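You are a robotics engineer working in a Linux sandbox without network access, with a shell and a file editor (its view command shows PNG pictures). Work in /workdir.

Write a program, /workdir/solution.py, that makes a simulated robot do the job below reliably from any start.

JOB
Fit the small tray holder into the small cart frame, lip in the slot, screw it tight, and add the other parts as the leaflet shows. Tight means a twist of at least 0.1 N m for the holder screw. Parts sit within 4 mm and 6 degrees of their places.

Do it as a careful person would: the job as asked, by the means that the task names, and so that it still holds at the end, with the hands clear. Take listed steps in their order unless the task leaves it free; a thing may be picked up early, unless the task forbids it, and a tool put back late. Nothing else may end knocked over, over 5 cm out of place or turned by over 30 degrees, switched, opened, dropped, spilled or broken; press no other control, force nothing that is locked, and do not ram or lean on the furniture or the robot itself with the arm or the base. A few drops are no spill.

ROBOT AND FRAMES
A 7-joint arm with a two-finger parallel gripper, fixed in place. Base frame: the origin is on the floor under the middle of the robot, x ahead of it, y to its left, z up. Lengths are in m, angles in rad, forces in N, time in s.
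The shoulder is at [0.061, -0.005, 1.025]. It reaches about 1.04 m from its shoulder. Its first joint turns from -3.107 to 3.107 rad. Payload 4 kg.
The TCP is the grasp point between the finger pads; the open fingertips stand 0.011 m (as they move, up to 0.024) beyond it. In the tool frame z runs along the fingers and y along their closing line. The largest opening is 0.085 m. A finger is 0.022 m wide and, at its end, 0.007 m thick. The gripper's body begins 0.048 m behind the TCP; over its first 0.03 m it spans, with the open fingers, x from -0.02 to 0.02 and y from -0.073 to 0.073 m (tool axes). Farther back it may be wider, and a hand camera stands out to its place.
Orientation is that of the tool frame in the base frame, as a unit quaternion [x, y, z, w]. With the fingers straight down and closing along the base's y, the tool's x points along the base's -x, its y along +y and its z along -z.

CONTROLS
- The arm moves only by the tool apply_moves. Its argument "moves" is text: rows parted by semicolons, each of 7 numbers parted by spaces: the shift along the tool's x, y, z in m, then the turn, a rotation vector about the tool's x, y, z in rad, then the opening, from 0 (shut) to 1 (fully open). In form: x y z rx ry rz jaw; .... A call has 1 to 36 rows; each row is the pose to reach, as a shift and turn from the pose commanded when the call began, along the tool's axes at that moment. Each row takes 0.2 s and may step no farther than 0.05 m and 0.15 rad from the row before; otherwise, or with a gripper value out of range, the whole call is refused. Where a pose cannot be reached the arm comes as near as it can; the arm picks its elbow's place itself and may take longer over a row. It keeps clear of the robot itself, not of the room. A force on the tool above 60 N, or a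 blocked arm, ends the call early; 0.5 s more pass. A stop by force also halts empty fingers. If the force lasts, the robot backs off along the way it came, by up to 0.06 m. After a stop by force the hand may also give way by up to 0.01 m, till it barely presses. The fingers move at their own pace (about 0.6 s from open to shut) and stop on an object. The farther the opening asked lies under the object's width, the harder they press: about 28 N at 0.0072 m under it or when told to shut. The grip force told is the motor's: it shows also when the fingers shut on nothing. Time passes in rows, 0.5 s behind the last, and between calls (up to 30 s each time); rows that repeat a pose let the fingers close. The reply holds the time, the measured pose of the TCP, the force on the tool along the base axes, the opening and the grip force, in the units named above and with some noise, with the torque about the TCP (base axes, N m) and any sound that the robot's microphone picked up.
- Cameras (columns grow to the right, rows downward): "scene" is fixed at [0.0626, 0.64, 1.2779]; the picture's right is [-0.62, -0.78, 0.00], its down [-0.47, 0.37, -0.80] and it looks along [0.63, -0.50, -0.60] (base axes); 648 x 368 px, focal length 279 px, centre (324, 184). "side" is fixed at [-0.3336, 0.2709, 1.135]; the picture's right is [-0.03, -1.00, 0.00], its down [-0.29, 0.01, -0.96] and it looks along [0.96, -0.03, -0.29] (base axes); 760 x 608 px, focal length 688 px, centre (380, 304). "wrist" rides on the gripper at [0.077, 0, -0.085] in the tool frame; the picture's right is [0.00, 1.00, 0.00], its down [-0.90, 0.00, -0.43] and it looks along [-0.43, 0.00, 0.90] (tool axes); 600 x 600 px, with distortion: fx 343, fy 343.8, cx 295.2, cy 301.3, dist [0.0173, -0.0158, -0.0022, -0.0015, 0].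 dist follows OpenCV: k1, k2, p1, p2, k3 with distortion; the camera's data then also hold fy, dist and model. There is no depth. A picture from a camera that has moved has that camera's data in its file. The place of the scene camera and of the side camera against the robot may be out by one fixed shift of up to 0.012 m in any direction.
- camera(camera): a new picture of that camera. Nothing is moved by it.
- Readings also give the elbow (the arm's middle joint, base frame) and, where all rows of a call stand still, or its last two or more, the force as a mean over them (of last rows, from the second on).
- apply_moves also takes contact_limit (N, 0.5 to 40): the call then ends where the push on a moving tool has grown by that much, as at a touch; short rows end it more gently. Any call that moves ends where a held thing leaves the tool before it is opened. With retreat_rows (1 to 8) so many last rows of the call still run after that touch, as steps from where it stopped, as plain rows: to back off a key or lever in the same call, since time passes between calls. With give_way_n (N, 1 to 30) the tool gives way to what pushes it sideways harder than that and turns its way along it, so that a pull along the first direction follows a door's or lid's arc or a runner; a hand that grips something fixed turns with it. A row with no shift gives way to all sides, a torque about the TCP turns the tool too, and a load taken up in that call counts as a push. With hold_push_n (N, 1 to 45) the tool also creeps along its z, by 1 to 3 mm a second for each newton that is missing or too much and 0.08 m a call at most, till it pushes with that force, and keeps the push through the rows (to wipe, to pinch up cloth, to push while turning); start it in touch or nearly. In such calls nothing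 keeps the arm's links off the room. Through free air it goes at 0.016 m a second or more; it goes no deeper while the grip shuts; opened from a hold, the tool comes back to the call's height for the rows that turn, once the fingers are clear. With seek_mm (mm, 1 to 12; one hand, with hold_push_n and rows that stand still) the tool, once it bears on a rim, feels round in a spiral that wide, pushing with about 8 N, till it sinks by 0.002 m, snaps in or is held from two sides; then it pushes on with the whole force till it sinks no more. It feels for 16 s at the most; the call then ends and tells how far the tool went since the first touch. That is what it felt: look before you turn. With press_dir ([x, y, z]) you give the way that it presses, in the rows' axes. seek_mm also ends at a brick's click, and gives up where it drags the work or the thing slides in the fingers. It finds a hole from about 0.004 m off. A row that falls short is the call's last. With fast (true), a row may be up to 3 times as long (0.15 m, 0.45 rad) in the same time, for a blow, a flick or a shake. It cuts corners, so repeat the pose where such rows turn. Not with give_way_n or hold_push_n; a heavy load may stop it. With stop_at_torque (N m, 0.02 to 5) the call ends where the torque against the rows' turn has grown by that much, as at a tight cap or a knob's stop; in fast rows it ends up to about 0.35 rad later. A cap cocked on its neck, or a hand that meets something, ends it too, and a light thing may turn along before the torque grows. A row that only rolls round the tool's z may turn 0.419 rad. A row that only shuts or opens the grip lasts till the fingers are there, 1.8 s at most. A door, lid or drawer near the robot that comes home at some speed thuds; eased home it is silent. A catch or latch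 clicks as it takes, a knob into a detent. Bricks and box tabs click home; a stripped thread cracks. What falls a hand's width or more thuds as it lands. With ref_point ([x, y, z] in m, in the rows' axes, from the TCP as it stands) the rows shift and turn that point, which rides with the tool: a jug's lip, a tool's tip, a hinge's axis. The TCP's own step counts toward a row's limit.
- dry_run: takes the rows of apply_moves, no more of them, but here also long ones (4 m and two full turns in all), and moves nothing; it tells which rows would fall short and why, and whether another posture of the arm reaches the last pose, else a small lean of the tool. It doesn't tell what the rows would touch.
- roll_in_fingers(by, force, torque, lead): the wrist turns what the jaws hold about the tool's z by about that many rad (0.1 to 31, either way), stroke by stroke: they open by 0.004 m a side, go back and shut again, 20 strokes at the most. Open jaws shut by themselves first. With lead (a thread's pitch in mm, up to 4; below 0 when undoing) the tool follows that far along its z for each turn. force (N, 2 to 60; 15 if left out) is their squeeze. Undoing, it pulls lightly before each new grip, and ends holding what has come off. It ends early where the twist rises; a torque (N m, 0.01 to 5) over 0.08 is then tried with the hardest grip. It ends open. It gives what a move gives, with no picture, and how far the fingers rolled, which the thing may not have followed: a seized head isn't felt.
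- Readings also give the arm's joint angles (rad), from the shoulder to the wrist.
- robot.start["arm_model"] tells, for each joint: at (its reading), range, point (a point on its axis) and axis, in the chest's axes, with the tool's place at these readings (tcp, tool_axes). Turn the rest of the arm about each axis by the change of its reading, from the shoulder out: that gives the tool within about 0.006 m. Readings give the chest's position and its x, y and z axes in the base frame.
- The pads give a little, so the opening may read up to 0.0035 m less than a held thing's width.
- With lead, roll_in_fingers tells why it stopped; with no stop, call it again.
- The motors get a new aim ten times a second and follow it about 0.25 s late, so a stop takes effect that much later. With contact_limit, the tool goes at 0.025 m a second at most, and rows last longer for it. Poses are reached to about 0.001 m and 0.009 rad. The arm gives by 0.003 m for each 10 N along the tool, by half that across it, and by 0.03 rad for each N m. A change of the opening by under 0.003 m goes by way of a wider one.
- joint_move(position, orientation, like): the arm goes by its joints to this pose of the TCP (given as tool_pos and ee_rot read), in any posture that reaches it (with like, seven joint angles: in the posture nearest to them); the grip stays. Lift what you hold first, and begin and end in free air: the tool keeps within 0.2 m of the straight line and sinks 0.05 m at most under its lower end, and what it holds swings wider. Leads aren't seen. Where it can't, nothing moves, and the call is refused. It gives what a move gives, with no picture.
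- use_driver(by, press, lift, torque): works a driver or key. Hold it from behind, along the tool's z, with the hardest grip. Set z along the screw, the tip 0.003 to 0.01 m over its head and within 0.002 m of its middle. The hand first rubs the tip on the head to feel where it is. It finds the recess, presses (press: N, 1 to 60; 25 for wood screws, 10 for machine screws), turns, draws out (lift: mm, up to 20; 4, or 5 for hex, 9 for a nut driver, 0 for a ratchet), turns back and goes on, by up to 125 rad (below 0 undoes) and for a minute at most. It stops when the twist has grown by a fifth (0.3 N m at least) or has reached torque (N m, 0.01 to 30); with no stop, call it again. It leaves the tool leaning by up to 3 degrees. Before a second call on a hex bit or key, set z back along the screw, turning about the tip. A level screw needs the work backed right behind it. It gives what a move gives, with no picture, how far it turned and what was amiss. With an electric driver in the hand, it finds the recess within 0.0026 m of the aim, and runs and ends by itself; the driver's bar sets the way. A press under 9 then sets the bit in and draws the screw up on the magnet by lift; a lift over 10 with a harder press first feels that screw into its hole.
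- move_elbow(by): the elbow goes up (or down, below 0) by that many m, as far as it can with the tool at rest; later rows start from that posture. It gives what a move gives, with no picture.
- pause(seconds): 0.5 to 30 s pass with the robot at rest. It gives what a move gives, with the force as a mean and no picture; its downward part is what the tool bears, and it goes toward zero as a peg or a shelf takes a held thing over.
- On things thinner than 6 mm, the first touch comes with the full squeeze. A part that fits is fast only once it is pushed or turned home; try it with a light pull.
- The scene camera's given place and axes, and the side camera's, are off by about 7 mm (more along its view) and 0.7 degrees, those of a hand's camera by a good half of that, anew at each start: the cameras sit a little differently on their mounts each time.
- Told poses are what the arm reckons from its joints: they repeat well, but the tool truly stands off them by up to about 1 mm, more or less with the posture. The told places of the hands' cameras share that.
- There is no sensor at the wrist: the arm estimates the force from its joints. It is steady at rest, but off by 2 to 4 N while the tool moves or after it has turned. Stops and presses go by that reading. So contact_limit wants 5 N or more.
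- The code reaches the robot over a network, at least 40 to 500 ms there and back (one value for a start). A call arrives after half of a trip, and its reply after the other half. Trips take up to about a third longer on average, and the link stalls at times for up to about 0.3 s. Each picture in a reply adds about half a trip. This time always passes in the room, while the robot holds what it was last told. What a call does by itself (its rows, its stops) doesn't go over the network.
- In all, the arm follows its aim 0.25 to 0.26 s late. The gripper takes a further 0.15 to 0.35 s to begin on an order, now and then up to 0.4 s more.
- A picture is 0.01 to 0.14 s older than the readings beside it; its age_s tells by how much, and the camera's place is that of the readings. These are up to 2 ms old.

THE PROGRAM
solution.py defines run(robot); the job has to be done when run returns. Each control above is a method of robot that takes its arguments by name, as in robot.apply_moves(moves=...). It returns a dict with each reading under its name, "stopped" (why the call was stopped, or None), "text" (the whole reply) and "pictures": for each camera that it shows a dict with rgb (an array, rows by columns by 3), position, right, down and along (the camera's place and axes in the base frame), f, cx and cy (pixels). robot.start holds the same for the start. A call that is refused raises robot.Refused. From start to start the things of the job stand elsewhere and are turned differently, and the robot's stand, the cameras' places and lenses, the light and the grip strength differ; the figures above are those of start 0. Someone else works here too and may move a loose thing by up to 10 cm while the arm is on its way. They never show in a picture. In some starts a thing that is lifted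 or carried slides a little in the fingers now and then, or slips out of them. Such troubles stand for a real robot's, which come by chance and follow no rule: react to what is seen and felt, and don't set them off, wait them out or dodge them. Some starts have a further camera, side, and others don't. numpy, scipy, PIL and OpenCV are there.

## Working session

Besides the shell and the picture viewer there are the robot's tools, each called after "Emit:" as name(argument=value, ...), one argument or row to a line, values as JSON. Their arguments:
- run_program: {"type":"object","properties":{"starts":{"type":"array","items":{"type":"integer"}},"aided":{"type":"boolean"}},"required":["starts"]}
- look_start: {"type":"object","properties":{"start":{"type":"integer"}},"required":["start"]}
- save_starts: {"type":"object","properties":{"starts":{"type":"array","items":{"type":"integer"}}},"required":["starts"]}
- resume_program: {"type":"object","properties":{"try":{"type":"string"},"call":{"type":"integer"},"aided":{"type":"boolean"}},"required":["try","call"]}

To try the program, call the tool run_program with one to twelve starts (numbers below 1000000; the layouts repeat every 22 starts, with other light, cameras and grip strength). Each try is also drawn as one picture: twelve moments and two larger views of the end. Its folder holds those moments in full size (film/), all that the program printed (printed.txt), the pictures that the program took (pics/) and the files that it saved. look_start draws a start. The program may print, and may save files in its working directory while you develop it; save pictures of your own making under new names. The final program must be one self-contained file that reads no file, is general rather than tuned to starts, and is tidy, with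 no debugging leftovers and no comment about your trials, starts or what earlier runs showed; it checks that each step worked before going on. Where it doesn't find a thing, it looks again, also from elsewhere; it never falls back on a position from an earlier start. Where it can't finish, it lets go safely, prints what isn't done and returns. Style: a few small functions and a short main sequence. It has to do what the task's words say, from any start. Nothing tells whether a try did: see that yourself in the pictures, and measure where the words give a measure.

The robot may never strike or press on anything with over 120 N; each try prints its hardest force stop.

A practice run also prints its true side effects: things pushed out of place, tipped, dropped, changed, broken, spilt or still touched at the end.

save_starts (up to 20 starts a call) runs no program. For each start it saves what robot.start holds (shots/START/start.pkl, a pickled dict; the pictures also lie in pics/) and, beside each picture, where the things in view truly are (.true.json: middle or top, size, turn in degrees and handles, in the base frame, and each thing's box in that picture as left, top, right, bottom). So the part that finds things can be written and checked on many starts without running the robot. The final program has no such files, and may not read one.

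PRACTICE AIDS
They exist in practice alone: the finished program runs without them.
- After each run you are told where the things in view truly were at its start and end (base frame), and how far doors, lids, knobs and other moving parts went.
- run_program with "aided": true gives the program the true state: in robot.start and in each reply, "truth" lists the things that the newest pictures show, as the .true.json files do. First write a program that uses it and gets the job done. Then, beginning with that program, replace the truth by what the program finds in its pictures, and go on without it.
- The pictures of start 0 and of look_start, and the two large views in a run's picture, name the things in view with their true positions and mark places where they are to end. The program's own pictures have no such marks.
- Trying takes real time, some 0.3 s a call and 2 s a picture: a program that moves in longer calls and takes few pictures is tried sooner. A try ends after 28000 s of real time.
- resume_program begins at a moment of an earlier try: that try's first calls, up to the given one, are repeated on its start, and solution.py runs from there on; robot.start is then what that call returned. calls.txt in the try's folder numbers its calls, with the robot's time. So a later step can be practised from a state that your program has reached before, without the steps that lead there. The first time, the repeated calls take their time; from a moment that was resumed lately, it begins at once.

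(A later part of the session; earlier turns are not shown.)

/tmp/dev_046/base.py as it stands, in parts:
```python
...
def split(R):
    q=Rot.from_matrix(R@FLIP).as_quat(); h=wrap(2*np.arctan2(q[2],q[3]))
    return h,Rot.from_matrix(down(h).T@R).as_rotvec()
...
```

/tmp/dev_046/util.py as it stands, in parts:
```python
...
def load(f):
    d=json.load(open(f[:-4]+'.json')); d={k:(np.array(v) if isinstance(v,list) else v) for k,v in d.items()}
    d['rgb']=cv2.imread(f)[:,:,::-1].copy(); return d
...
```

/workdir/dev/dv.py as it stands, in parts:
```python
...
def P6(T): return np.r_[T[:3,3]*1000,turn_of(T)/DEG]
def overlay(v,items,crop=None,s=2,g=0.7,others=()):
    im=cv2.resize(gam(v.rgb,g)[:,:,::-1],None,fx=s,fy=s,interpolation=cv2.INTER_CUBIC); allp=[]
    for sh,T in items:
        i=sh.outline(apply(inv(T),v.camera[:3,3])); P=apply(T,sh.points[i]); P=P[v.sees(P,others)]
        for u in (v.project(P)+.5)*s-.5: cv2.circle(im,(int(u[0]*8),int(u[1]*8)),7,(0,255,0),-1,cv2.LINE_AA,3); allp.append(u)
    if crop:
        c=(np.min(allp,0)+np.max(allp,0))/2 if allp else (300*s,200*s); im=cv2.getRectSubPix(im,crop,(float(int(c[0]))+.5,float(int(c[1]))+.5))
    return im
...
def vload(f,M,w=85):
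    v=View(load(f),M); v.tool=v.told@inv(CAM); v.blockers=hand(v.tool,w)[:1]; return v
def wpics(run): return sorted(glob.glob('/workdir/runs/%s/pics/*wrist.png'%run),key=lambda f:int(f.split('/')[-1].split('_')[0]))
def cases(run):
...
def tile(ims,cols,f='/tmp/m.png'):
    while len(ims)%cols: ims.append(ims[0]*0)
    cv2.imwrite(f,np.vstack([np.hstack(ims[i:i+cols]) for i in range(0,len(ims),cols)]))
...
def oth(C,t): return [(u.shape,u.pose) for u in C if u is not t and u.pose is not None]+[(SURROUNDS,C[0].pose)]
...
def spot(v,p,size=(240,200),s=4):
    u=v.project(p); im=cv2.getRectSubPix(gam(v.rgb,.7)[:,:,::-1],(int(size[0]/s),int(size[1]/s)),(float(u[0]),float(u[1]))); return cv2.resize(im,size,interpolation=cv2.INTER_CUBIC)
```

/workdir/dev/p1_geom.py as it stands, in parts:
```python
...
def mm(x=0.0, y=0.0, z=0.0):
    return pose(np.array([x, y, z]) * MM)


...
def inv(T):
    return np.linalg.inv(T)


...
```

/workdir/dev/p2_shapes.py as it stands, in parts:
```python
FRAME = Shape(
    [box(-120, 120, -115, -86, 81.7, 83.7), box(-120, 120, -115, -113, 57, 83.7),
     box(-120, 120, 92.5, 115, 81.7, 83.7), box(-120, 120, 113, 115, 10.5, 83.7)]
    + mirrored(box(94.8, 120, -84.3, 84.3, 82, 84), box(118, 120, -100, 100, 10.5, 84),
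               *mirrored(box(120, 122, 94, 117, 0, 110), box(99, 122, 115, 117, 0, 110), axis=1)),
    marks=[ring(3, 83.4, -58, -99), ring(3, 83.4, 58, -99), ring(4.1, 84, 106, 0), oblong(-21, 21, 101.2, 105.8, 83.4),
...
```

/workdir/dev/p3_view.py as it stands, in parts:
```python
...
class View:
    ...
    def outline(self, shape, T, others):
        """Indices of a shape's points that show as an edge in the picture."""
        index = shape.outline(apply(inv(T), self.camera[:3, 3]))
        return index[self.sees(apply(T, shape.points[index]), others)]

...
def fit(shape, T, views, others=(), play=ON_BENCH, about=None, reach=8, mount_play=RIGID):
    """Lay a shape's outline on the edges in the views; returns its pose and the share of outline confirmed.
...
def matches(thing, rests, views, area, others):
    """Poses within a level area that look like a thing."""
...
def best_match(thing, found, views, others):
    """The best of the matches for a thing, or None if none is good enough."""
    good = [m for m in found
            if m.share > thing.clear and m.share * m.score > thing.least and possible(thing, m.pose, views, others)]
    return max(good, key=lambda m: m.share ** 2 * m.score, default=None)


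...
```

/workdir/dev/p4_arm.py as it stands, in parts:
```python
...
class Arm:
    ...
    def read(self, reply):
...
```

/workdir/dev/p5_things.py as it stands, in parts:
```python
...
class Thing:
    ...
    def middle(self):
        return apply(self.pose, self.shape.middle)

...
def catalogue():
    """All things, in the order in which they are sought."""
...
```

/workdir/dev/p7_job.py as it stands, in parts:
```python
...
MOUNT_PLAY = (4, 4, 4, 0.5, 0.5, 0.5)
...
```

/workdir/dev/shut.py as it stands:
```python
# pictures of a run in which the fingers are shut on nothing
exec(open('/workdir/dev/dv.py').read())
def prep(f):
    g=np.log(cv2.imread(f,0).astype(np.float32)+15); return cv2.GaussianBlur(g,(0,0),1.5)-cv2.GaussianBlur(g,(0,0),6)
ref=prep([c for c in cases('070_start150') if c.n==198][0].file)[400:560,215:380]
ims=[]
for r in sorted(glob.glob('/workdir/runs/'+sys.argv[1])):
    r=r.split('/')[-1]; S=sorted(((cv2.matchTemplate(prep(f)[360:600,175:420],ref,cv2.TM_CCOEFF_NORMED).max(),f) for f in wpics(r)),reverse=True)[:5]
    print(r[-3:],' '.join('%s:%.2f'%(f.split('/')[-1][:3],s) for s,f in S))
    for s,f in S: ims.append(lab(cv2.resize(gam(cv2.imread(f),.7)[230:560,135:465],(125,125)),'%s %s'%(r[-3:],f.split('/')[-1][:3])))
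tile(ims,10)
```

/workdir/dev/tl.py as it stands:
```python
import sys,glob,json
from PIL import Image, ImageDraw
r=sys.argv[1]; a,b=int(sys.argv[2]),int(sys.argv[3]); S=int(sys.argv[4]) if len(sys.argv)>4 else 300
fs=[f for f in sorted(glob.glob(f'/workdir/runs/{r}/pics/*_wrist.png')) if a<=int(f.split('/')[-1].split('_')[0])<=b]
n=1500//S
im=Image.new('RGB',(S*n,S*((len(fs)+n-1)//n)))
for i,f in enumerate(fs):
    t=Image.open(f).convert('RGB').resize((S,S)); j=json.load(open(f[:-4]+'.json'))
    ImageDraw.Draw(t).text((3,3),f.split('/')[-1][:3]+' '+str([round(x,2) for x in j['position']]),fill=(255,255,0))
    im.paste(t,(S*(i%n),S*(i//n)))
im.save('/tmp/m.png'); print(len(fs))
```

View /tmp/m.png

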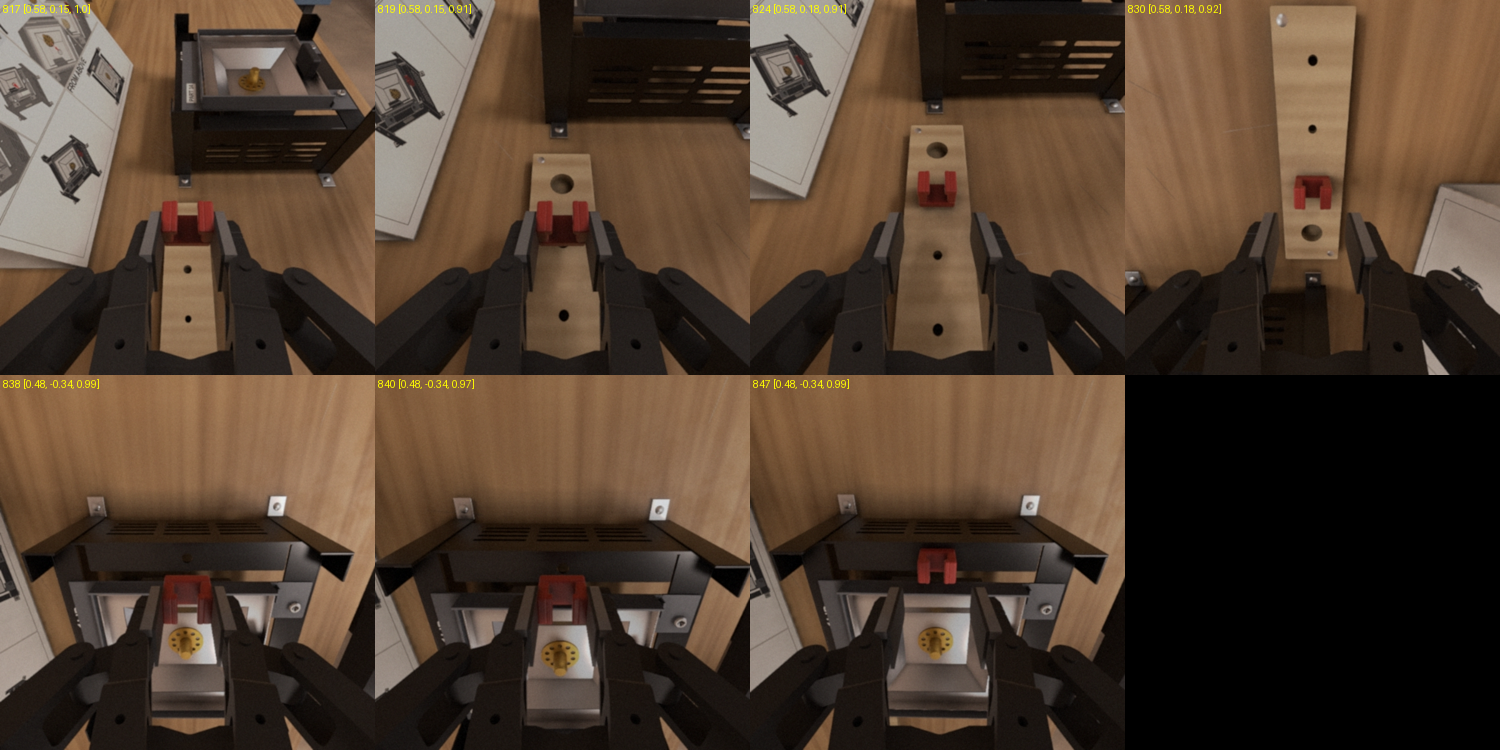

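Emit:
run_program(
  starts=[181,182,183,184,185,186,187,188,189,190,191,192],
)

```text
start 181: the program ran to its end; ended at 1603 s after 539 calls; force stops 0; side effects: none; picture: runs/077_start181/film.png
truly, at the start (base frame, m): small tray holder middle [0.482, 0.101, 0.769], turned -166.0 degrees; grease cup middle [0.396, -0.292, 0.755], turned 109.0 degrees; foil insert middle [0.439, -0.527, 0.756], turned -156.0 degrees; small drip tray middle [0.638, -0.425, 0.763], turned -134.0 degrees; drain strainer middle [0.744, -0.053, 0.754], turned 73.0 degrees; holder screw middle [0.575, -0.224, 0.751], turned 175.0 degrees; holder screw middle [0.607, -0.111, 0.751], turned 22.0 degrees; hose clip middle [0.733, -0.171, 0.757], turned 101.0 degrees; cross screwdriver middle [0.556, 0.29, 0.755], turned 13.0 degrees
truly, at the end (base frame, m): small tray holder middle [0.577, -0.155, 0.816], turned -90.0 degrees; grease cup middle [0.58, -0.156, 0.776], turned 90.0 degrees; foil insert middle [0.58, -0.156, 0.779], turned 89.0 degrees; small drip tray middle [0.58, -0.156, 0.83], turned -90.0 degrees; drain strainer middle [0.58, -0.156, 0.816], turned 72.0 degrees; holder screw middle [0.48, -0.214, 0.82], turned -134.0 degrees; holder screw middle [0.48, -0.098, 0.82], turned 78.0 degrees; hose clip middle [0.579, -0.262, 0.834], turned 90.0 degrees

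start 182: the program ran to its end; ended at 1309 s after 444 calls; force stops 0; side effects: none; picture: runs/077_start182/film.png
truly, at the start (base frame, m): small tray holder middle [0.446, 0.131, 0.769], turned -93.0 degrees; grease cup middle [0.512, -0.182, 0.755], turned 147.0 degrees; foil insert middle [0.394, -0.623, 0.756], turned -63.0 degrees; small drip tray middle [0.58, -0.512, 0.763], turned 9.0 degrees; drain strainer middle [0.719, 0.171, 0.754], turned -150.0 degrees; holder screw middle [0.721, 0.243, 0.751], turned -109.0 degrees; hose clip middle [0.678, -0.012, 0.757], turned 158.0 degrees; cross screwdriver middle [0.487, 0.283, 0.755], turned 7.0 degrees
truly, at the end (base frame, m): small tray holder middle [0.527, -0.155, 0.816], turned -90.0 degrees; grease cup middle [0.529, -0.157, 0.776], turned 90.0 degrees; foil insert middle [0.53, -0.157, 0.779], turned -90.0 degrees; small drip tray middle [0.531, -0.154, 0.83], turned -90.0 degrees; drain strainer middle [0.53, -0.154, 0.816], turned -180.0 degrees; holder screw middle [0.43, -0.098, 0.82], turned -43.0 degrees; holder screw middle [0.43, -0.214, 0.82], turned 143.0 degrees; hose clip middle [0.529, -0.262, 0.834], turned -89.0 degrees; grease catcher leaflet middle [0.847, -0.177, 0.873], turned -88.0 degrees

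start 183: the program ran to its end; ended at 1348 s after 483 calls; force stops 0; side effects: none; picture: runs/077_start183/film.png
truly, at the start (base frame, m): small tray holder middle [0.337, -0.144, 0.769], turned -87.0 degrees; grease cup middle [0.303, -0.65, 0.755], turned 65.0 degrees; foil insert middle [0.304, -0.828, 0.756], turned 102.0 degrees; small drip tray middle [0.532, -0.684, 0.763], turned 55.0 degrees; drain strainer middle [0.393, -0.465, 0.754], turned 7.0 degrees; holder screw middle [0.513, -0.405, 0.751], turned 123.0 degrees; holder screw middle [0.604, 0.032, 0.751], turned -74.0 degrees; hose clip middle [0.358, -0.361, 0.757], turned -158.0 degrees
truly, at the end (base frame, m): small tray holder middle [0.427, -0.406, 0.816], turned -90.0 degrees; grease cup middle [0.43, -0.406, 0.776], turned 90.0 degrees; foil insert middle [0.429, -0.406, 0.779], turned 90.0 degrees; small drip tray middle [0.43, -0.406, 0.83], turned -90.0 degrees; drain strainer middle [0.429, -0.406, 0.816], turned 42.0 degrees; holder screw middle [0.33, -0.464, 0.82], turned 27.0 degrees; holder screw middle [0.33, -0.348, 0.82], turned -117.0 degrees; hose clip middle [0.429, -0.512, 0.834], turned -90.0 degrees

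start 184: the program ran to its end; ended at 1296 s after 469 calls; force stops 0; side effects: none; picture: runs/077_start184/film.png
truly, at the start (base frame, m): small tray holder middle [0.126, 0.472, 0.769], turned 70.0 degrees; grease cup middle [0.339, 0.337, 0.755], turned 150.0 degrees; foil insert middle [0.447, 0.098, 0.756], turned -152.0 degrees; small drip tray middle [0.627, 0.177, 0.763], turned 117.0 degrees; drain strainer middle [0.207, 0.787, 0.754], turned -117.0 degrees; holder screw middle [0.395, 0.423, 0.751], turned 65.0 degrees; holder screw middle [0.351, 0.447, 0.751], turned 25.0 degrees; hose clip middle [0.318, 0.666, 0.749], turned 73.0 degrees
truly, at the end (base frame, m): small tray holder middle [0.375, 0.369, 0.816], turned -45.0 degrees; grease cup middle [0.377, 0.371, 0.776], turned -45.0 degrees; foil insert middle [0.378, 0.371, 0.779], turned -45.0 degrees; small drip tray middle [0.378, 0.371, 0.83], turned -45.0 degrees; drain strainer middle [0.379, 0.371, 0.816], turned -155.0 degrees; holder screw middle [0.268, 0.34, 0.82], turned 26.0 degrees; holder screw middle [0.35, 0.258, 0.82], turned -76.0 degrees; hose clip middle [0.454, 0.294, 0.834], turned -46.0 degrees; grease catcher leaflet middle [0.604, 0.586, 0.873], turned -51.0 degrees

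start 185: the program crashed; ended at 119 s after 48 calls; force stops 0; side effects: none; picture: runs/077_start185/film.png
truly, at the start (base frame, m): small tray holder middle [0.395, 0.023, 0.769], turned -90.0 degrees; grease cup middle [0.337, -0.465, 0.755], turned -168.0 degrees; foil insert middle [0.422, -0.684, 0.756], turned -38.0 degrees; small drip tray middle [0.557, -0.435, 0.763], turned -22.0 degrees; drain strainer middle [0.546, 0.238, 0.754], turned -71.0 degrees; holder screw middle [0.5, -0.29, 0.751], turned -144.0 degrees; hose clip middle [0.517, -0.228, 0.757], turned -58.0 degrees; cross screwdriver middle [0.4, 0.206, 0.755], turned -23.0 degrees
truly, at the end (base frame, m): small tray holder middle [0.395, 0.023, 0.769], turned -90.0 degrees; grease cup middle [0.337, -0.465, 0.755], turned -168.0 degrees; foil insert middle [0.422, -0.684, 0.756], turned -38.0 degrees; small drip tray middle [0.557, -0.435, 0.763], turned -22.0 degrees; drain strainer middle [0.546, 0.238, 0.754], turned -71.0 degrees; holder screw middle [0.608, -0.228, 0.751], turned -166.0 degrees; holder screw middle [0.5, -0.29, 0.751], turned -144.0 degrees; hose clip middle [0.517, -0.228, 0.757], turned -58.0 degrees; grease catcher leaflet middle [0.788, -0.278, 0.873], turned -91.0 degrees
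Traceback (most recent call last):
ValueError: not enough values to unpack (expected 2, got 0)

During handling of the above exception, another exception occurred:

Traceback (most recent call last):
  File "solution.py", line 1681, in run
    todo[0][1]()
    ~~~~~~~~~~^^
  File "solution.py", line 1315, in take_stock
    self.seek(thing)
    ~~~~~~~~~^^^^^^^
  File "solution.py", line 1326, in seek
    if match := views and search(thing, point, point is last, views, self.others(thing)[:-1]):
                          ~~~~~~^^^^^^^^^^^^^^^^^^^^^^^^^^^^^^^^^^^^^^^^^^^^^^^^^^^^^^^^^^^^^
  File "solution.py", line 580, in search
    guesses = by_green_ends(point, views) if shape is DRIVER else tumbles(shape, thing.pose, point, views, others)
                                                                  ~~~~~~~^^^^^^^^^^^^^^^^^^^^^^^^^^^^^^^^^^^^^^^^^
  File "solution.py", line 475, in tumbles
    index = shape.outline(apply(inv(T), T[:3, 3] + [0.05, 0.03, 0.4]))
                                ~~~^^^
  File "solution.py", line 40, in inv
    return np.linalg.inv(T)
           ~~~~~~~~~~~~~^^^
numpy.linalg.LinAlgError: 0-dimensional array given. Array must be at least two-dimensional

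start 186: the program ran to its end; ended at 1084 s after 367 calls; force stops 1, the hardest at 60 N; side effects: none; picture: runs/077_start186/film.png
truly, at the start (base frame, m): small tray holder middle [0.406, 0.334, 0.769], turned -85.0 degrees; grease cup middle [0.37, -0.215, 0.755], turned 115.0 degrees; foil insert middle [0.32, -0.361, 0.756], turned -65.0 degrees; small drip tray middle [0.575, -0.264, 0.763], turned 178.0 degrees; drain strainer middle [0.622, 0.126, 0.754], turned 5.0 degrees; holder screw middle [0.327, 0.092, 0.751], turned 14.0 degrees; holder screw middle [0.488, 0.088, 0.751], turned 43.0 degrees; hose clip middle [0.745, 0.313, 0.757], turned 63.0 degrees; cross screwdriver middle [0.528, 0.497, 0.755], turned -18.0 degrees
truly, at the end (base frame, m): small tray holder middle [0.474, 0.044, 0.816], turned -89.0 degrees; grease cup middle [0.478, 0.044, 0.776], turned -90.0 degrees; foil insert middle [0.478, 0.044, 0.779], turned 91.0 degrees; small drip tray middle [0.478, 0.044, 0.83], turned -89.0 degrees; drain strainer middle [0.478, 0.044, 0.816], turned 5.0 degrees; holder screw middle [0.38, -0.014, 0.82], turned -57.0 degrees; holder screw middle [0.38, 0.102, 0.82], turned -62.0 degrees; hose clip middle [0.479, -0.062, 0.834], turned -90.0 degrees; grease catcher leaflet middle [0.818, 0.044, 0.873], turned -90.0 degrees

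start 187: the program ran to its end; ended at 1230 s after 397 calls; force stops 0; side effects: none; picture: runs/077_start187/film.png
truly, at the start (base frame, m): small tray holder middle [0.478, 0.202, 0.769], turned -72.0 degrees; grease cup middle [0.428, -0.336, 0.755], turned -102.0 degrees; foil insert middle [0.602, -0.455, 0.756], turned -52.0 degrees; small drip tray middle [0.64, -0.282, 0.763], turned 170.0 degrees; drain strainer middle [0.636, -0.12, 0.754], turned -115.0 degrees; holder screw middle [0.645, -0.07, 0.751], turned 107.0 degrees; holder screw middle [0.775, 0.294, 0.751], turned -115.0 degrees; hose clip middle [0.636, 0.257, 0.757], turned 27.0 degrees
truly, at the end (base frame, m): small tray holder middle [0.577, -0.055, 0.816], turned -90.0 degrees; grease cup middle [0.58, -0.057, 0.776], turned -90.0 degrees; foil insert middle [0.581, -0.056, 0.779], turned -90.0 degrees; small drip tray middle [0.581, -0.056, 0.83], turned -90.0 degrees; drain strainer middle [0.581, -0.055, 0.816], turned -85.0 degrees; holder screw middle [0.48, -0.114, 0.82], turned 68.0 degrees; holder screw middle [0.48, 0.002, 0.82], turned 173.0 degrees; hose clip middle [0.579, -0.162, 0.834], turned -90.0 degrees

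start 188: the program ran to its end; ended at 1349 s after 431 calls; force stops 0; side effects: none; picture: runs/077_start188/film.png
truly, at the start (base frame, m): small tray holder middle [0.445, 0.185, 0.769], turned 87.0 degrees; grease cup middle [0.545, -0.139, 0.755], turned 151.0 degrees; foil insert middle [0.538, -0.561, 0.756], turned -97.0 degrees; small drip tray middle [0.458, -0.354, 0.763], turned -153.0 degrees; drain strainer middle [0.538, 0.046, 0.754], turned -108.0 degrees; holder screw middle [0.513, -0.046, 0.751], turned -127.0 degrees; holder screw middle [0.755, 0.229, 0.751], turned 50.0 degrees
truly, at the end (base frame, m): small tray holder middle [0.526, -0.105, 0.816], turned -90.0 degrees; grease cup middle [0.53, -0.106, 0.776], turned 90.0 degrees; foil insert middle [0.529, -0.105, 0.779], turned -90.0 degrees; small drip tray middle [0.53, -0.105, 0.83], turned -90.0 degrees; drain strainer middle [0.53, -0.105, 0.816], turned 161.0 degrees; holder screw middle [0.43, -0.048, 0.82], turned -76.0 degrees; holder screw middle [0.43, -0.164, 0.82], turned -28.0 degrees; hose clip middle [0.529, -0.212, 0.834], turned -91.0 degrees

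start 189: the program ran to its end; ended at 1139 s after 371 calls; force stops 0; side effects: none; picture: runs/077_start189/film.png
truly, at the start (base frame, m): small tray holder middle [0.429, 0.17, 0.769], turned -99.0 degrees; grease cup middle [0.39, -0.352, 0.755], turned 111.0 degrees; foil insert middle [0.388, -0.53, 0.756], turned 151.0 degrees; small drip tray middle [0.628, -0.449, 0.763], turned 37.0 degrees; drain strainer middle [0.696, 0.019, 0.754], turned 121.0 degrees; holder screw middle [0.499, -0.063, 0.751], turned -177.0 degrees; holder screw middle [0.572, 0.08, 0.751], turned 92.0 degrees; hose clip middle [0.683, 0.283, 0.757], turned 109.0 degrees
truly, at the end (base frame, m): small tray holder middle [0.527, -0.105, 0.816], turned -90.0 degrees; grease cup middle [0.53, -0.106, 0.776], turned 90.0 degrees; foil insert middle [0.529, -0.106, 0.779], turned 90.0 degrees; small drip tray middle [0.531, -0.104, 0.83], turned -90.0 degrees; drain strainer middle [0.53, -0.105, 0.816], turned 120.0 degrees; holder screw middle [0.43, -0.048, 0.82], turned 110.0 degrees; holder screw middle [0.43, -0.164, 0.82], turned 13.0 degrees; hose clip middle [0.529, -0.212, 0.834], turned -89.0 degrees; grease catcher leaflet middle [0.854, -0.17, 0.873], turned -90.0 degrees

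start 190: the program ran to its end; ended at 1147 s after 353 calls; force stops 0; side effects: none; picture: runs/077_start190/film.png
truly, at the start (base frame, m): small tray holder middle [0.537, -0.082, 0.769], turned -130.0 degrees; grease cup middle [0.205, -0.356, 0.755], turned 136.0 degrees; foil insert middle [0.134, -0.483, 0.756], turned 138.0 degrees; small drip tray middle [0.315, -0.575, 0.763], turned -92.0 degrees; drain strainer middle [0.476, -0.244, 0.754], turned 157.0 degrees; holder screw middle [0.777, -0.063, 0.751], turned -27.0 degrees; holder screw middle [0.638, -0.358, 0.751], turned -115.0 degrees; hose clip middle [0.703, -0.298, 0.757], turned 130.0 degrees
truly, at the end (base frame, m): small tray holder middle [0.438, -0.303, 0.816], turned -135.0 degrees; grease cup middle [0.44, -0.308, 0.776], turned -135.0 degrees; foil insert middle [0.44, -0.306, 0.779], turned -135.0 degrees; small drip tray middle [0.441, -0.307, 0.83], turned -135.0 degrees; drain strainer middle [0.44, -0.307, 0.816], turned 61.0 degrees; holder screw middle [0.411, -0.197, 0.82], turned -101.0 degrees; holder screw middle [0.329, -0.279, 0.82], turned 145.0 degrees; hose clip middle [0.365, -0.383, 0.834], turned -134.0 degrees; grease catcher leaflet middle [0.654, -0.554, 0.873], turned -134.0 degrees

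start 191: the program ran to its end; ended at 1140 s after 373 calls; force stops 0; side effects: none; picture: runs/077_start191/film.png
truly, at the start (base frame, m): small tray holder middle [0.469, 0.049, 0.769], turned 173.0 degrees; grease cup middle [0.482, -0.392, 0.755], turned -6.0 degrees; foil insert middle [0.388, -0.54, 0.756], turned 134.0 degrees; small drip tray middle [0.66, -0.471, 0.763], turned -6.0 degrees; drain strainer middle [0.729, 0.102, 0.754], turned 90.0 degrees; holder screw middle [0.84, 0.095, 0.751], turned 117.0 degrees; holder screw middle [0.716, -0.228, 0.751], turned -76.0 degrees; hose clip middle [0.565, -0.153, 0.757], turned -179.0 degrees; cross screwdriver middle [0.554, 0.255, 0.755], turned -11.0 degrees
truly, at the end (base frame, m): small tray holder middle [0.527, -0.205, 0.816], turned -90.0 degrees; grease cup middle [0.531, -0.206, 0.776], turned -91.0 degrees; foil insert middle [0.531, -0.205, 0.779], turned 89.0 degrees; small drip tray middle [0.53, -0.206, 0.83], turned -90.0 degrees; drain strainer middle [0.53, -0.206, 0.816], turned 57.0 degrees; holder screw middle [0.43, -0.264, 0.82], turned -73.0 degrees; holder screw middle [0.43, -0.148, 0.82], turned -89.0 degrees; hose clip middle [0.529, -0.312, 0.834], turned 90.0 degrees

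start 192: the program ran to its end; ended at 3650 s after 1439 calls; force stops 0; side effects: none; picture: runs/077_start192/film.png
truly, at the start (base frame, m): small tray holder middle [0.723, -0.038, 0.769], turned -135.0 degrees; grease cup middle [0.292, -0.415, 0.755], turned 17.0 degrees; foil insert middle [0.177, -0.538, 0.756], turned -135.0 degrees; small drip tray middle [0.47, -0.576, 0.763], turned -60.0 degrees; drain strainer middle [0.53, -0.117, 0.754], turned -43.0 degrees; holder screw middle [0.669, -0.281, 0.751], turned 158.0 degrees; hose clip middle [0.704, -0.209, 0.757], turned -113.0 degrees
truly, at the end (base frame, m): small tray holder middle [0.58, -0.306, 0.816], turned -135.0 degrees; grease cup middle [0.582, -0.309, 0.776], turned 45.0 degrees; foil insert middle [0.582, -0.309, 0.779], turned 45.0 degrees; small drip tray middle [0.583, -0.308, 0.83], turned -135.0 degrees; drain strainer middle [0.583, -0.308, 0.816], turned -7.0 degrees; holder screw middle [0.471, -0.279, 0.82], turned 66.0 degrees; hose clip middle [0.507, -0.383, 0.834], turned -135.0 degrees
```

```bash
cd /workdir; sed -n '/^def matches/,/^def search/p' dev/p3_view.py; cat > /tmp/g.py <<'EOF'
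exec(open('/workdir/dev/dv.py').read())
run='077_start185'; n=185; d=[r for r in glob.glob('runs/069_*')+glob.glob('runs/070_*') if int(r.split('start')[1])%22==n%22][0]
c=pickle.load(open(d+'/cases.pkl','rb'))[0]; F0=c['poses'][0]; M=np.eye(4); P=wpics(run); V=[vload(f,M) for f in P[2:-3]]; print(len(V))
T=max((fit(FRAME,F0@mm(x,y),V[1:5],reach=16) for x,y in [(0,0),(15,0),(-15,0),(0,15),(0,-15)]),key=lambda r:r[1])[0]
F,s=fit(FRAME,T,V,mount_play=MOUNT_PLAY); F,s=fit(FRAME,F,V,mount_play=MOUNT_PLAY); print(P6(F),s)
C=catalogue(); C[0].pose=F
for t,U in list(zip(C,c['poses']))[1:]:
    area = (F @ mm(0, 300), 0.36, 0.2) if t is C[1] else (F @ mm(0, 80), 0.59, 0.32)
    L=matches(t,t.rests,V,area,oth(C,t)); m=best_match(t,L,V,oth(C,t)); t.pose=m and m.pose
    print(t.name,m and (P6(inv(F)@m.pose).round(),round(m[1],2),round(m[2],2)),P6(inv(F0)@U).round())
    if not m:
        for q in L: print('    ',P6(inv(F)@q.pose).round(),np.round(q[1:],2))
        T,s=fit(t.shape,F@inv(F0)@U,V,oth(C,t),reach=12); print('   true',s); t.pose=T
        VV=sorted(V,key=lambda v:-len(v.outline(t.shape,T,oth(C,t))))[:5]; tile([overlay(v,[(t.shape,T)],(300,300)) for v in VV]+[spot(v,t.middle(),(300,300),2) for v in VV],5)
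pickle.dump(([t.pose for t in C],M),open('/tmp/s185.pkl','wb'))
EOF
timeout 250 python /tmp/g.py & python dev/shut.py '077_*'; wait
```

```text
def matches(thing, rests, views, area, others):
    """Poses within a level area that look like a thing."""
    play = ON_BENCH if area[0][2, 3] < BENCH_Z + MM else ANYHOW
    for rest in rests:
        for spot, likeness, score in candidates(thing, rest, views, area, others):
            if thing.blurs(rest):
                yield Match(spot @ rest, likeness, score)
            elif score > thing.least:
                near = nearest_views(views, thing.shape, spot @ rest, others)
                for turn in range(0, thing.period(rest), 90):
                    yield Match(*fit(thing.shape, spot @ deg(z=turn) @ rest, near, others, play, spot), score)


def edge_distances(edges, direction):
    """For eight directions, how far each pixel is from an edge that runs that way."""
    elsewhere = [(edges == 0) | (abs(np.angle(direction / 1j ** (k / 2))) > 0.7) for k in range(8)]
    return np.array([cv2.distanceTransform(np.uint8(mask), cv2.DIST_L2, 3) for mask in elsewhere])


def scattered(poses, count, shift, turn):
    """So many random poses round each given one, by about so many mm and degrees."""
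    poses = np.repeat(poses, count, axis=0)
    spins = Rotation.from_rotvec(np.random.normal(0, turn, (len(poses), 3)) * DEG)
    poses[:, :3, :3] = spins.as_matrix() @ poses[:, :3, :3]
    poses[:, :3, 3] += np.random.normal(0, shift, (len(poses), 3)) * MM
    return poses


def propped(shape, frame):
    """The poses in which a pan stands on the bench and leans its bottom against a side of the frame."""
    for tilt, spin in product(range(20, 80, 9), range(0, 360, 90)):
        T = lying(shape, tilt, spin)
        x, _, z = apply(T, shape.points).T / MM
        for side, y in product(range(0, 360, 90), range(-120, 121, 10)):
            yield frame @ deg(z=side) @ mm(118 - x[z < 84].min(), y) @ T


def tumbles(shape, T, point, views, others):
    """Guesses at how a shape lies near a point after a fall from a pose: swarms of poses climb toward the edges."""
    maps = [edge_distances(*view.new_edges(others)) for view in views]
    index = shape.outline(apply(inv(T), T[:3, 3] + [0.05, 0.03, 0.4]))
    index = index[np.linspace(0, len(index) - 1, 70).astype(int)]
    ends = (shape.points[index] - shape.middle + [[[0]], [[MM]]] * shape.tangents[index]).reshape(-1, 3)

    def support(poses, blur):
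        points, total = ends @ poses[:, :3, :3].transpose(0, 2, 1) + poses[:, None, :3, 3], 0
        for view, distances in zip(views, maps):
            a, b = np.split(view.project(points), 2, axis=1)
            column, row = np.clip(a.round().astype(int), 0, np.array(distances.shape[:0:-1]) - 1).T
            direction = np.rint(np.arctan2(*(b - a).T[::-1]) * 8 / np.pi).astype(int) % 8
            total += np.sqrt(np.exp(-(distances[direction, row, column] / blur) ** 2).mean(0))
        return total * (points[..., 2].min(1) > BENCH_Z - 5 * MM)

    def climb(swarm, blur, rounds):
        worth = np.concatenate([support(part, blur) for part in np.array_split(swarm, 10)])
        for count, step in rounds:
            parents = swarm[np.argsort(-worth)[:count]]
            swarm = scattered(parents, 24, 0.7 * step, 0.6 * step)
            swarm[::24] = parents
            worth = support(swarm, 1.4 * step)
            best = 24 * np.arange(count) + worth.reshape(count, 24).argmax(1)
            swarm, worth = swarm[best], worth[best]
        return list(swarm @ pose(-shape.middle))

    rounds = (500, 14), (400, 12), (300, 10), (200, 8), (150, 6), (100, 4), (60, 3), (25, 2)
    anywhere = scattered([pose((*point[:2], BENCH_Z + 55 * MM), turn_of(T))], 30000, (70, 70, 30), (25, 25, 45))
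    leaning = np.array(list(propped(shape, others[0][1]))) @ pose(shape.middle)
    leaning = leaning[norm(leaning[:, :3, 3] - point) < 0.22]
    return climb(anywhere, 25, rounds) + (climb(leaning, 10, [(80, 4), (40, 3), (10, 2)]) if len(leaning) > 80 else [])


def by_green_ends(point, views):
    """Guesses at how the screwdriver lies near a point, from the two green ends of its handle."""
    cell, corner = 5 * MM, np.r_[point[:2] - 0.3, BENCH_Z]
    grid = corner + cell * np.indices((120, 120, 46)).reshape(3, 120, -1).transpose(1, 2, 0)
    votes = sum(view.sees(grid) * (sample(view.tones, view.project(grid))[..., 1] < -0.2) for view in views)
    labels, count = ndimage.label(votes.reshape(120, 120, 46) > 1)
    spots = corner + cell * np.reshape(ndimage.center_of_mass(labels, labels, range(1, min(count, 8) + 1)), (-1, 3))
    for collar, butt in permutations(spots, 2):
        if 50 < norm(butt - collar) / MM < 110:
            yield pose((collar + butt) / 2, np.pi * unit(unit(butt - collar) + UP)) @ mm(z=-155)


def askew(thing, guesses, views, others):
    """Matches that lean on something at any angle, starting from guessed poses."""
    found = [fit(thing.shape, T, views, others, ANYHOW, reach=24) for T in guesses]
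    for T, _ in sorted(found, key=lambda pair: -pair[1] - 0.3 * possible(thing, pair[0], views, others))[:8]:
        for _ in range(4):
            T, share = fit(thing.shape, T, views, others, ANYHOW, reach=24)
            if share > 0.7 and touching((thing.shape, T), others, 5) and not touching((thing.shape, T), others[:1], -4):
                yield Match(T, share, 0.3)


def in_hole(T, seat):
    """Whether the axis of a small thing runs through the mouth of its seat."""
    return T[2, 2] > 0.7 and norm(apply(inv(T) @ seat, 8 * MM * UP)[:2]) < 3.5 * MM


def possible(thing, T, views, others):
    """Whether a thing may be at a pose: in sight, over the bench, not face down in another, and not cut by the frame.

    A pan on its edge has to stand on the bench, and to be seen from its open side.
    """
    points, middle = apply(T, thing.shape.points), apply(T, thing.shape.middle)
    low = points[points[:, 2].argmin()]
    core = np.array([low + 4 * MM * UP, middle])
    if low[2] < BENCH_Z - 4 * MM:
        return False
    if T[2, 2] < -0.3 and any(shape.cuts(*apply(inv(U), core)[:, None], 0) for shape, U in others):
        return False
    hub, spokes = apply(inv(others[0][1]), [middle + k * (points - middle) for k in (0, 0.75)])
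    if thing.shape in (CUP, FOIL) and FRAME.cuts(hub, spokes, 0).any():
        return False
    if thing.on_edge(T) or (thing.pan and T[2, 2] < 0.8 and abs(hub[0, :2]).max() > 120 * MM):
        views = [v for v in views if low[2] < BENCH_Z + 4 * MM and unit((v.camera - T)[:3, 3]) @ T[:3, 2] > 0.35]
    part = 0.6 if thing.pan and not upright(T) else 0.3
    return any(len(view.outline(thing.shape, T, others))
               > part * len(thing.shape.outline(apply(inv(T), view.camera[:3, 3]))) for view in views)


def best_match(thing, found, views, others):
    """The best of the matches for a thing, or None if none is good enough."""
    good = [m for m in found
            if m.share > thing.clear and m.share * m.score > thing.least and possible(thing, m.pose, views, others)]
    return max(good, key=lambda m: m.share ** 2 * m.score, default=None)


def search(thing, point, fell_here, views, others):
181 479:0.77 159:0.44 161:0.44 063:0.42 088:0.42
182 158:0.38 207:0.37 209:0.33 205:0.32 160:0.30
183 061:0.37 176:0.36 174:0.36 063:0.35 452:0.34
184 090:0.42 088:0.40 066:0.39 064:0.37 410:0.35
185 053:0.27 033:0.25 004:0.22 014:0.21 008:0.19
186 361:0.47 363:0.43 302:0.40 068:0.39 300:0.39
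187 363:0.40 066:0.39 373:0.38 392:0.36 185:0.32
188 192:0.44 194:0.44 433:0.43 100:0.39 414:0.37
189 386:0.48 069:0.41 115:0.35 118:0.34 282:0.32
190 165:0.32 364:0.31 346:0.31 163:0.31 071:0.29
191 372:0.37 195:0.36 370:0.36 139:0.35 091:0.35
192 902:0.80 962:0.79 167:0.73 488:0.68 255:0.46
16
[ 479.36 -205.49  740.      0.      0.    -89.98] 0.8297188755020081
leaflet (array([ -6., 214.,   0.,   0.,   0.,  -1.]), np.float64(0.66), np.float32(0.24)) [ -5. 214.   0.   0.   0.  -1.]
wooden block None [-275.  100.    0.    0.    0.    0.]
   true 0.994781474233529
tray holder (array([-229.,  -81.,   -0.,    0.,    0.,   -0.]), np.float64(0.83), np.float32(0.45)) [-229.  -81.    0.    0.    0.   -0.]
drip tray (array([228.,  78.,  -0.,   0.,   0.,  68.]), np.float64(0.94), np.float32(0.53)) [228.  78.   0.   0.   0.  68.]
grease cup (array([ 259., -141.,    0.,    0.,    0.,  102.]), np.float64(0.99), np.float32(0.64)) [ 258. -141.    0.    0.    0.  102.]
foil insert (array([478., -57.,   0.,   0.,   0.,  52.]), np.float64(0.75), np.float32(0.55)) [478. -57.   0.   0.   0.  52.]
screwdriver (array([-373.,   14.,    5.,   83.,   55.,  -88.]), np.float64(0.96), np.float32(0.39)) [-372.   14.    5.   83.   55.  -88.]
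strainer (array([-445.,   67.,   -0.,    0.,    0.,    1.]), np.float64(0.91), np.float32(0.55)) [-444.   67.    0.    0.    0.    3.]
hose clip (array([22., 38.,  0.,  0.,  0., 29.]), np.float64(0.85), np.float32(0.54)) [22. 38.  0.  0.  0. 31.]
first screw (array([ 22., 130.,  -0.,   0.,   0.,  -0.]), np.float64(0.8), np.float32(0.42)) [ 22. 130.   0.   0.   0.   0.]
second screw (array([84., 20., -0.,  0.,  0., -2.]), np.float64(0.84), np.float32(0.36)) [84. 20.  0.  0.  0. -0.]
```

View /tmp/m.png

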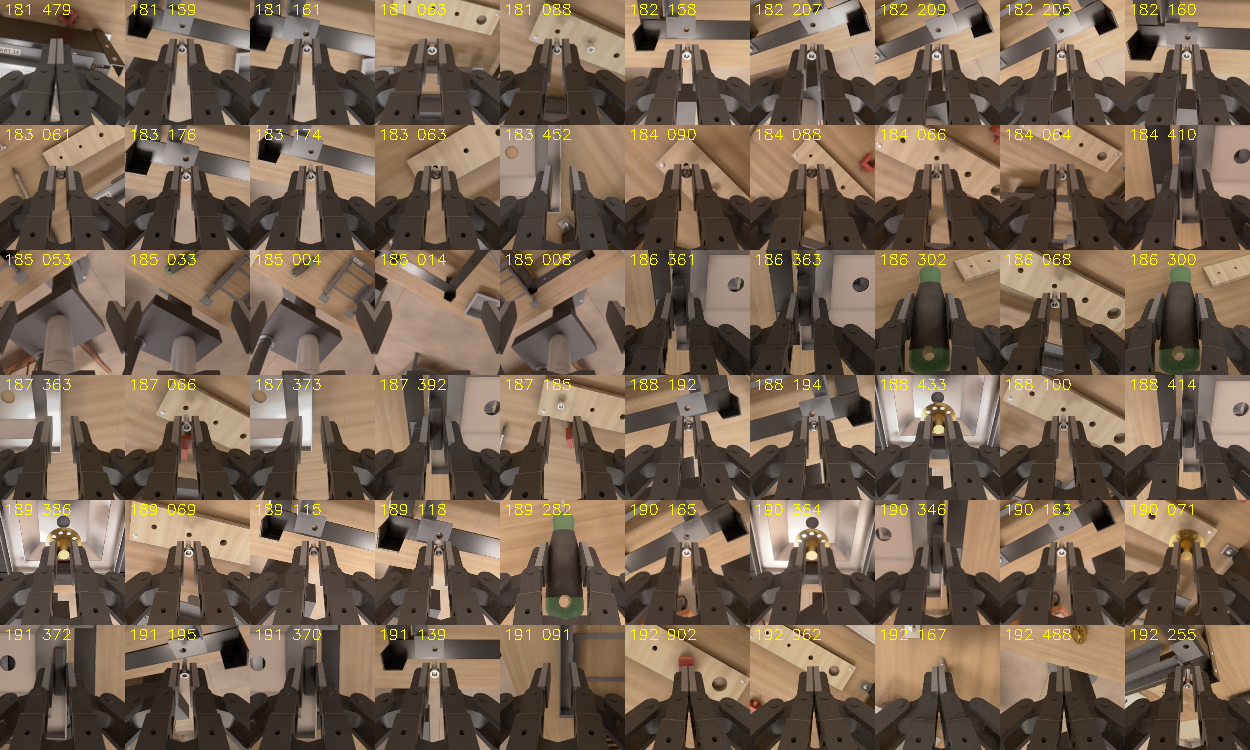

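View /workdir/runs/077_start192/film.png

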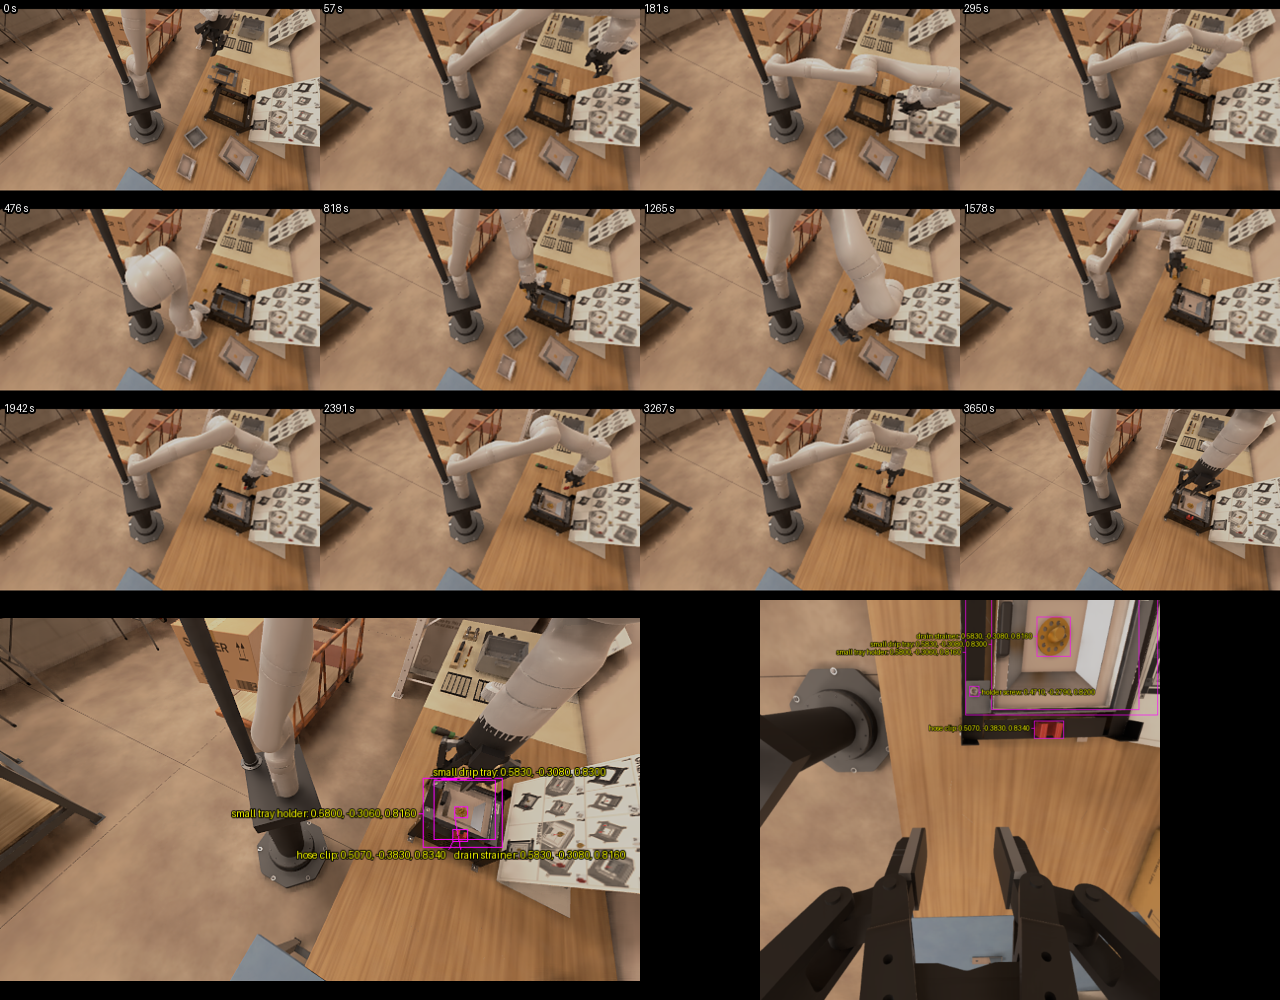

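```bash
cd /workdir; sed -n '/^def candidates/,/^def matches/p' dev/p3_view.py; cat > /tmp/g.py <<'EOF'
exec(open('/workdir/dev/dv.py').read())
P,M=pickle.load(open('/tmp/s185.pkl','rb')); C=catalogue(); F=P[0]; C[0].pose=F; C[1].pose=P[1]
V=[vload(f,M) for f in wpics('077_start185')[2:-3]]; t=C[2]; t.least=0
for q in matches(t,t.rests,V,(F @ mm(0, 80), 0.59, 0.32),oth(C,t)): print('    ',P6(inv(F)@q.pose).round(),np.round(q[1:],3))
EOF
timeout 100 python /tmp/g.py; grep -h "match wooden" runs/070_*/log.txt runs/069_*/log.txt runs/073*/log.txt | awk '{for(i=1;i<=NF;i++) if($i ~ /^[01]\.[0-9]+\/0/) printf $i" "; printf "; "}'; python dev/tl.py 077_start192 700 1080 150; cat runs/077_start192/printed.txt runs/077_start186/printed.txt
```

```text
def candidates(thing, rest, views, area, others):
    """The likeliest spots for a thing lying as in `rest` within a level area (pose, half sizes).

    Each comes with how like its footprint the blot there is, and how strong.
    """
    middle, half_x, half_y = area
    cell, raised = np.clip(thing.shape.radius / 15, MM, 4 * MM), middle[2, 3] > BENCH_Z + MM
    x, y = np.meshgrid(np.arange(-half_x, half_x, cell), np.arange(-half_y, half_y, cell))
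    grid = apply(middle, np.dstack([x, y, 0 * x]))
    masks = [view.uncovered(others, raised * (middle[2, 3] + 3 * MM)) for view in views]
    ground = flats(grid, others, 0 if thing.shiny else 15) if raised else 1
    if thing.shiny and middle[2, 3] > BENCH_Z + 20 * MM:
        images = [view.glints(others) for view in views]
    else:
        images = [view.tones @ np.float32(thing.tint) for view in views]
    level = (0.5 if thing.blurs(rest) else thing.level) * thing.top(rest)
    plan = plan_view(views, images, masks, grid + level * UP, ground)
    headings = [deg(z=a) for a in range(0, thing.period(rest), 6)]
    stencils = [stencil(thing.shape, T @ rest, cell) for T in headings]
    scores = np.array([cv2.filter2D(plan, -1, s, borderType=cv2.BORDER_CONSTANT) for s in stencils])
    best, heading = scores.max(0), scores.argmax(0)
    for _ in range(5):
        at = np.unravel_index(best.argmax(), best.shape)
        footprint = cv2.GaussianBlur(np.float32(stencils[heading[at]] > 0), (0, 0), 1)
        blot = cv2.getRectSubPix(plan, footprint.shape, np.float32(at[::-1]))
        likeness = cv2.matchTemplate(blot, footprint, cv2.TM_CCOEFF_NORMED).item()
        yield middle @ pose((x[at], y[at], 0)) @ headings[heading[at]], likeness, best[at]
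        best[np.hypot(x - x[at], y - y[at]) < 12 * MM] = -1


def nearest_views(views, shape, T, others):
    """The three views that show most of a shape."""
    points = apply(T, shape.points[::len(shape.points) // 40 + 1])
    return sorted(views, key=lambda v: -v.sees(points, others).sum() / norm((v.camera - T)[:3, 3]) ** 2)[:3]


def matches(thing, rests, views, area, others):
     [259. 296.   0.   0.   0.  77.] [0.11 0.37]
     [261. 291.   0.   0.   0. 169.] [0.1  0.37]
     [ 258.  289.    0.   -0.   -0. -105.] [0.13 0.37]
     [261. 292.  -0.   0.   0. -11.] [0.03 0.37]
     [264. 304.  -0.   0.   0.  76.] [0.13 0.36]
     [263. 301.  -0.   0.   0. 168.] [0.1  0.36]
     [ 264.  304.   -0.   -0.   -0. -103.] [0.12 0.36]
     [265. 301.   0.   0.   0. -10.] [0.1  0.36]
     [260. 279.  -0.   0.   0.  76.] [0.1  0.35]
     [261. 283.  -0.   0.   0. 168.] [0.12 0.35]
     [ 259.  282.    0.   -0.   -0. -104.] [0.14 0.35]
     [264. 283.   0.   0.   0.  -8.] [0.09 0.35]
     [272. 293.  -0.   0.   0.  61.] [0.09 0.34]
     [268. 284.   0.   0.   0. 151.] [0.08 0.34]
     [ 270.  291.   -0.   -0.   -0. -120.] [0.12 0.34]
     [270. 289.  -0.   0.   0. -28.] [0.09 0.34]
     [244. 305.   0.   0.   0.  96.] [0.1  0.34]
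     [ 250.  301.    0.   -0.   -0. -178.] [0.1  0.34]
     [244. 305.   0.   0.   0. -84.] [0.14 0.34]
     [241. 301.  -0.   0.   0.  -0.] [0.18 0.34]
1.00/0.44 0.18/0.40 ; 1.00/0.57 0.54/0.44 ; 1.00/0.48 0.14/0.43 ; 1.00/0.53 0.52/0.41 ; 1.00/0.49 0.56/0.37 ; 1.00/0.39 0.54/0.29 ; 1.00/0.44 0.53/0.34 ; 1.00/0.54 0.53/0.42 ; 1.00/0.39 0.52/0.30 ; 1.00/0.45 0.53/0.34 ; 1.00/0.51 0.56/0.39 ; 1.00/0.42 0.53/0.32 ; 1.00/0.55 0.54/0.42 ; 89
```

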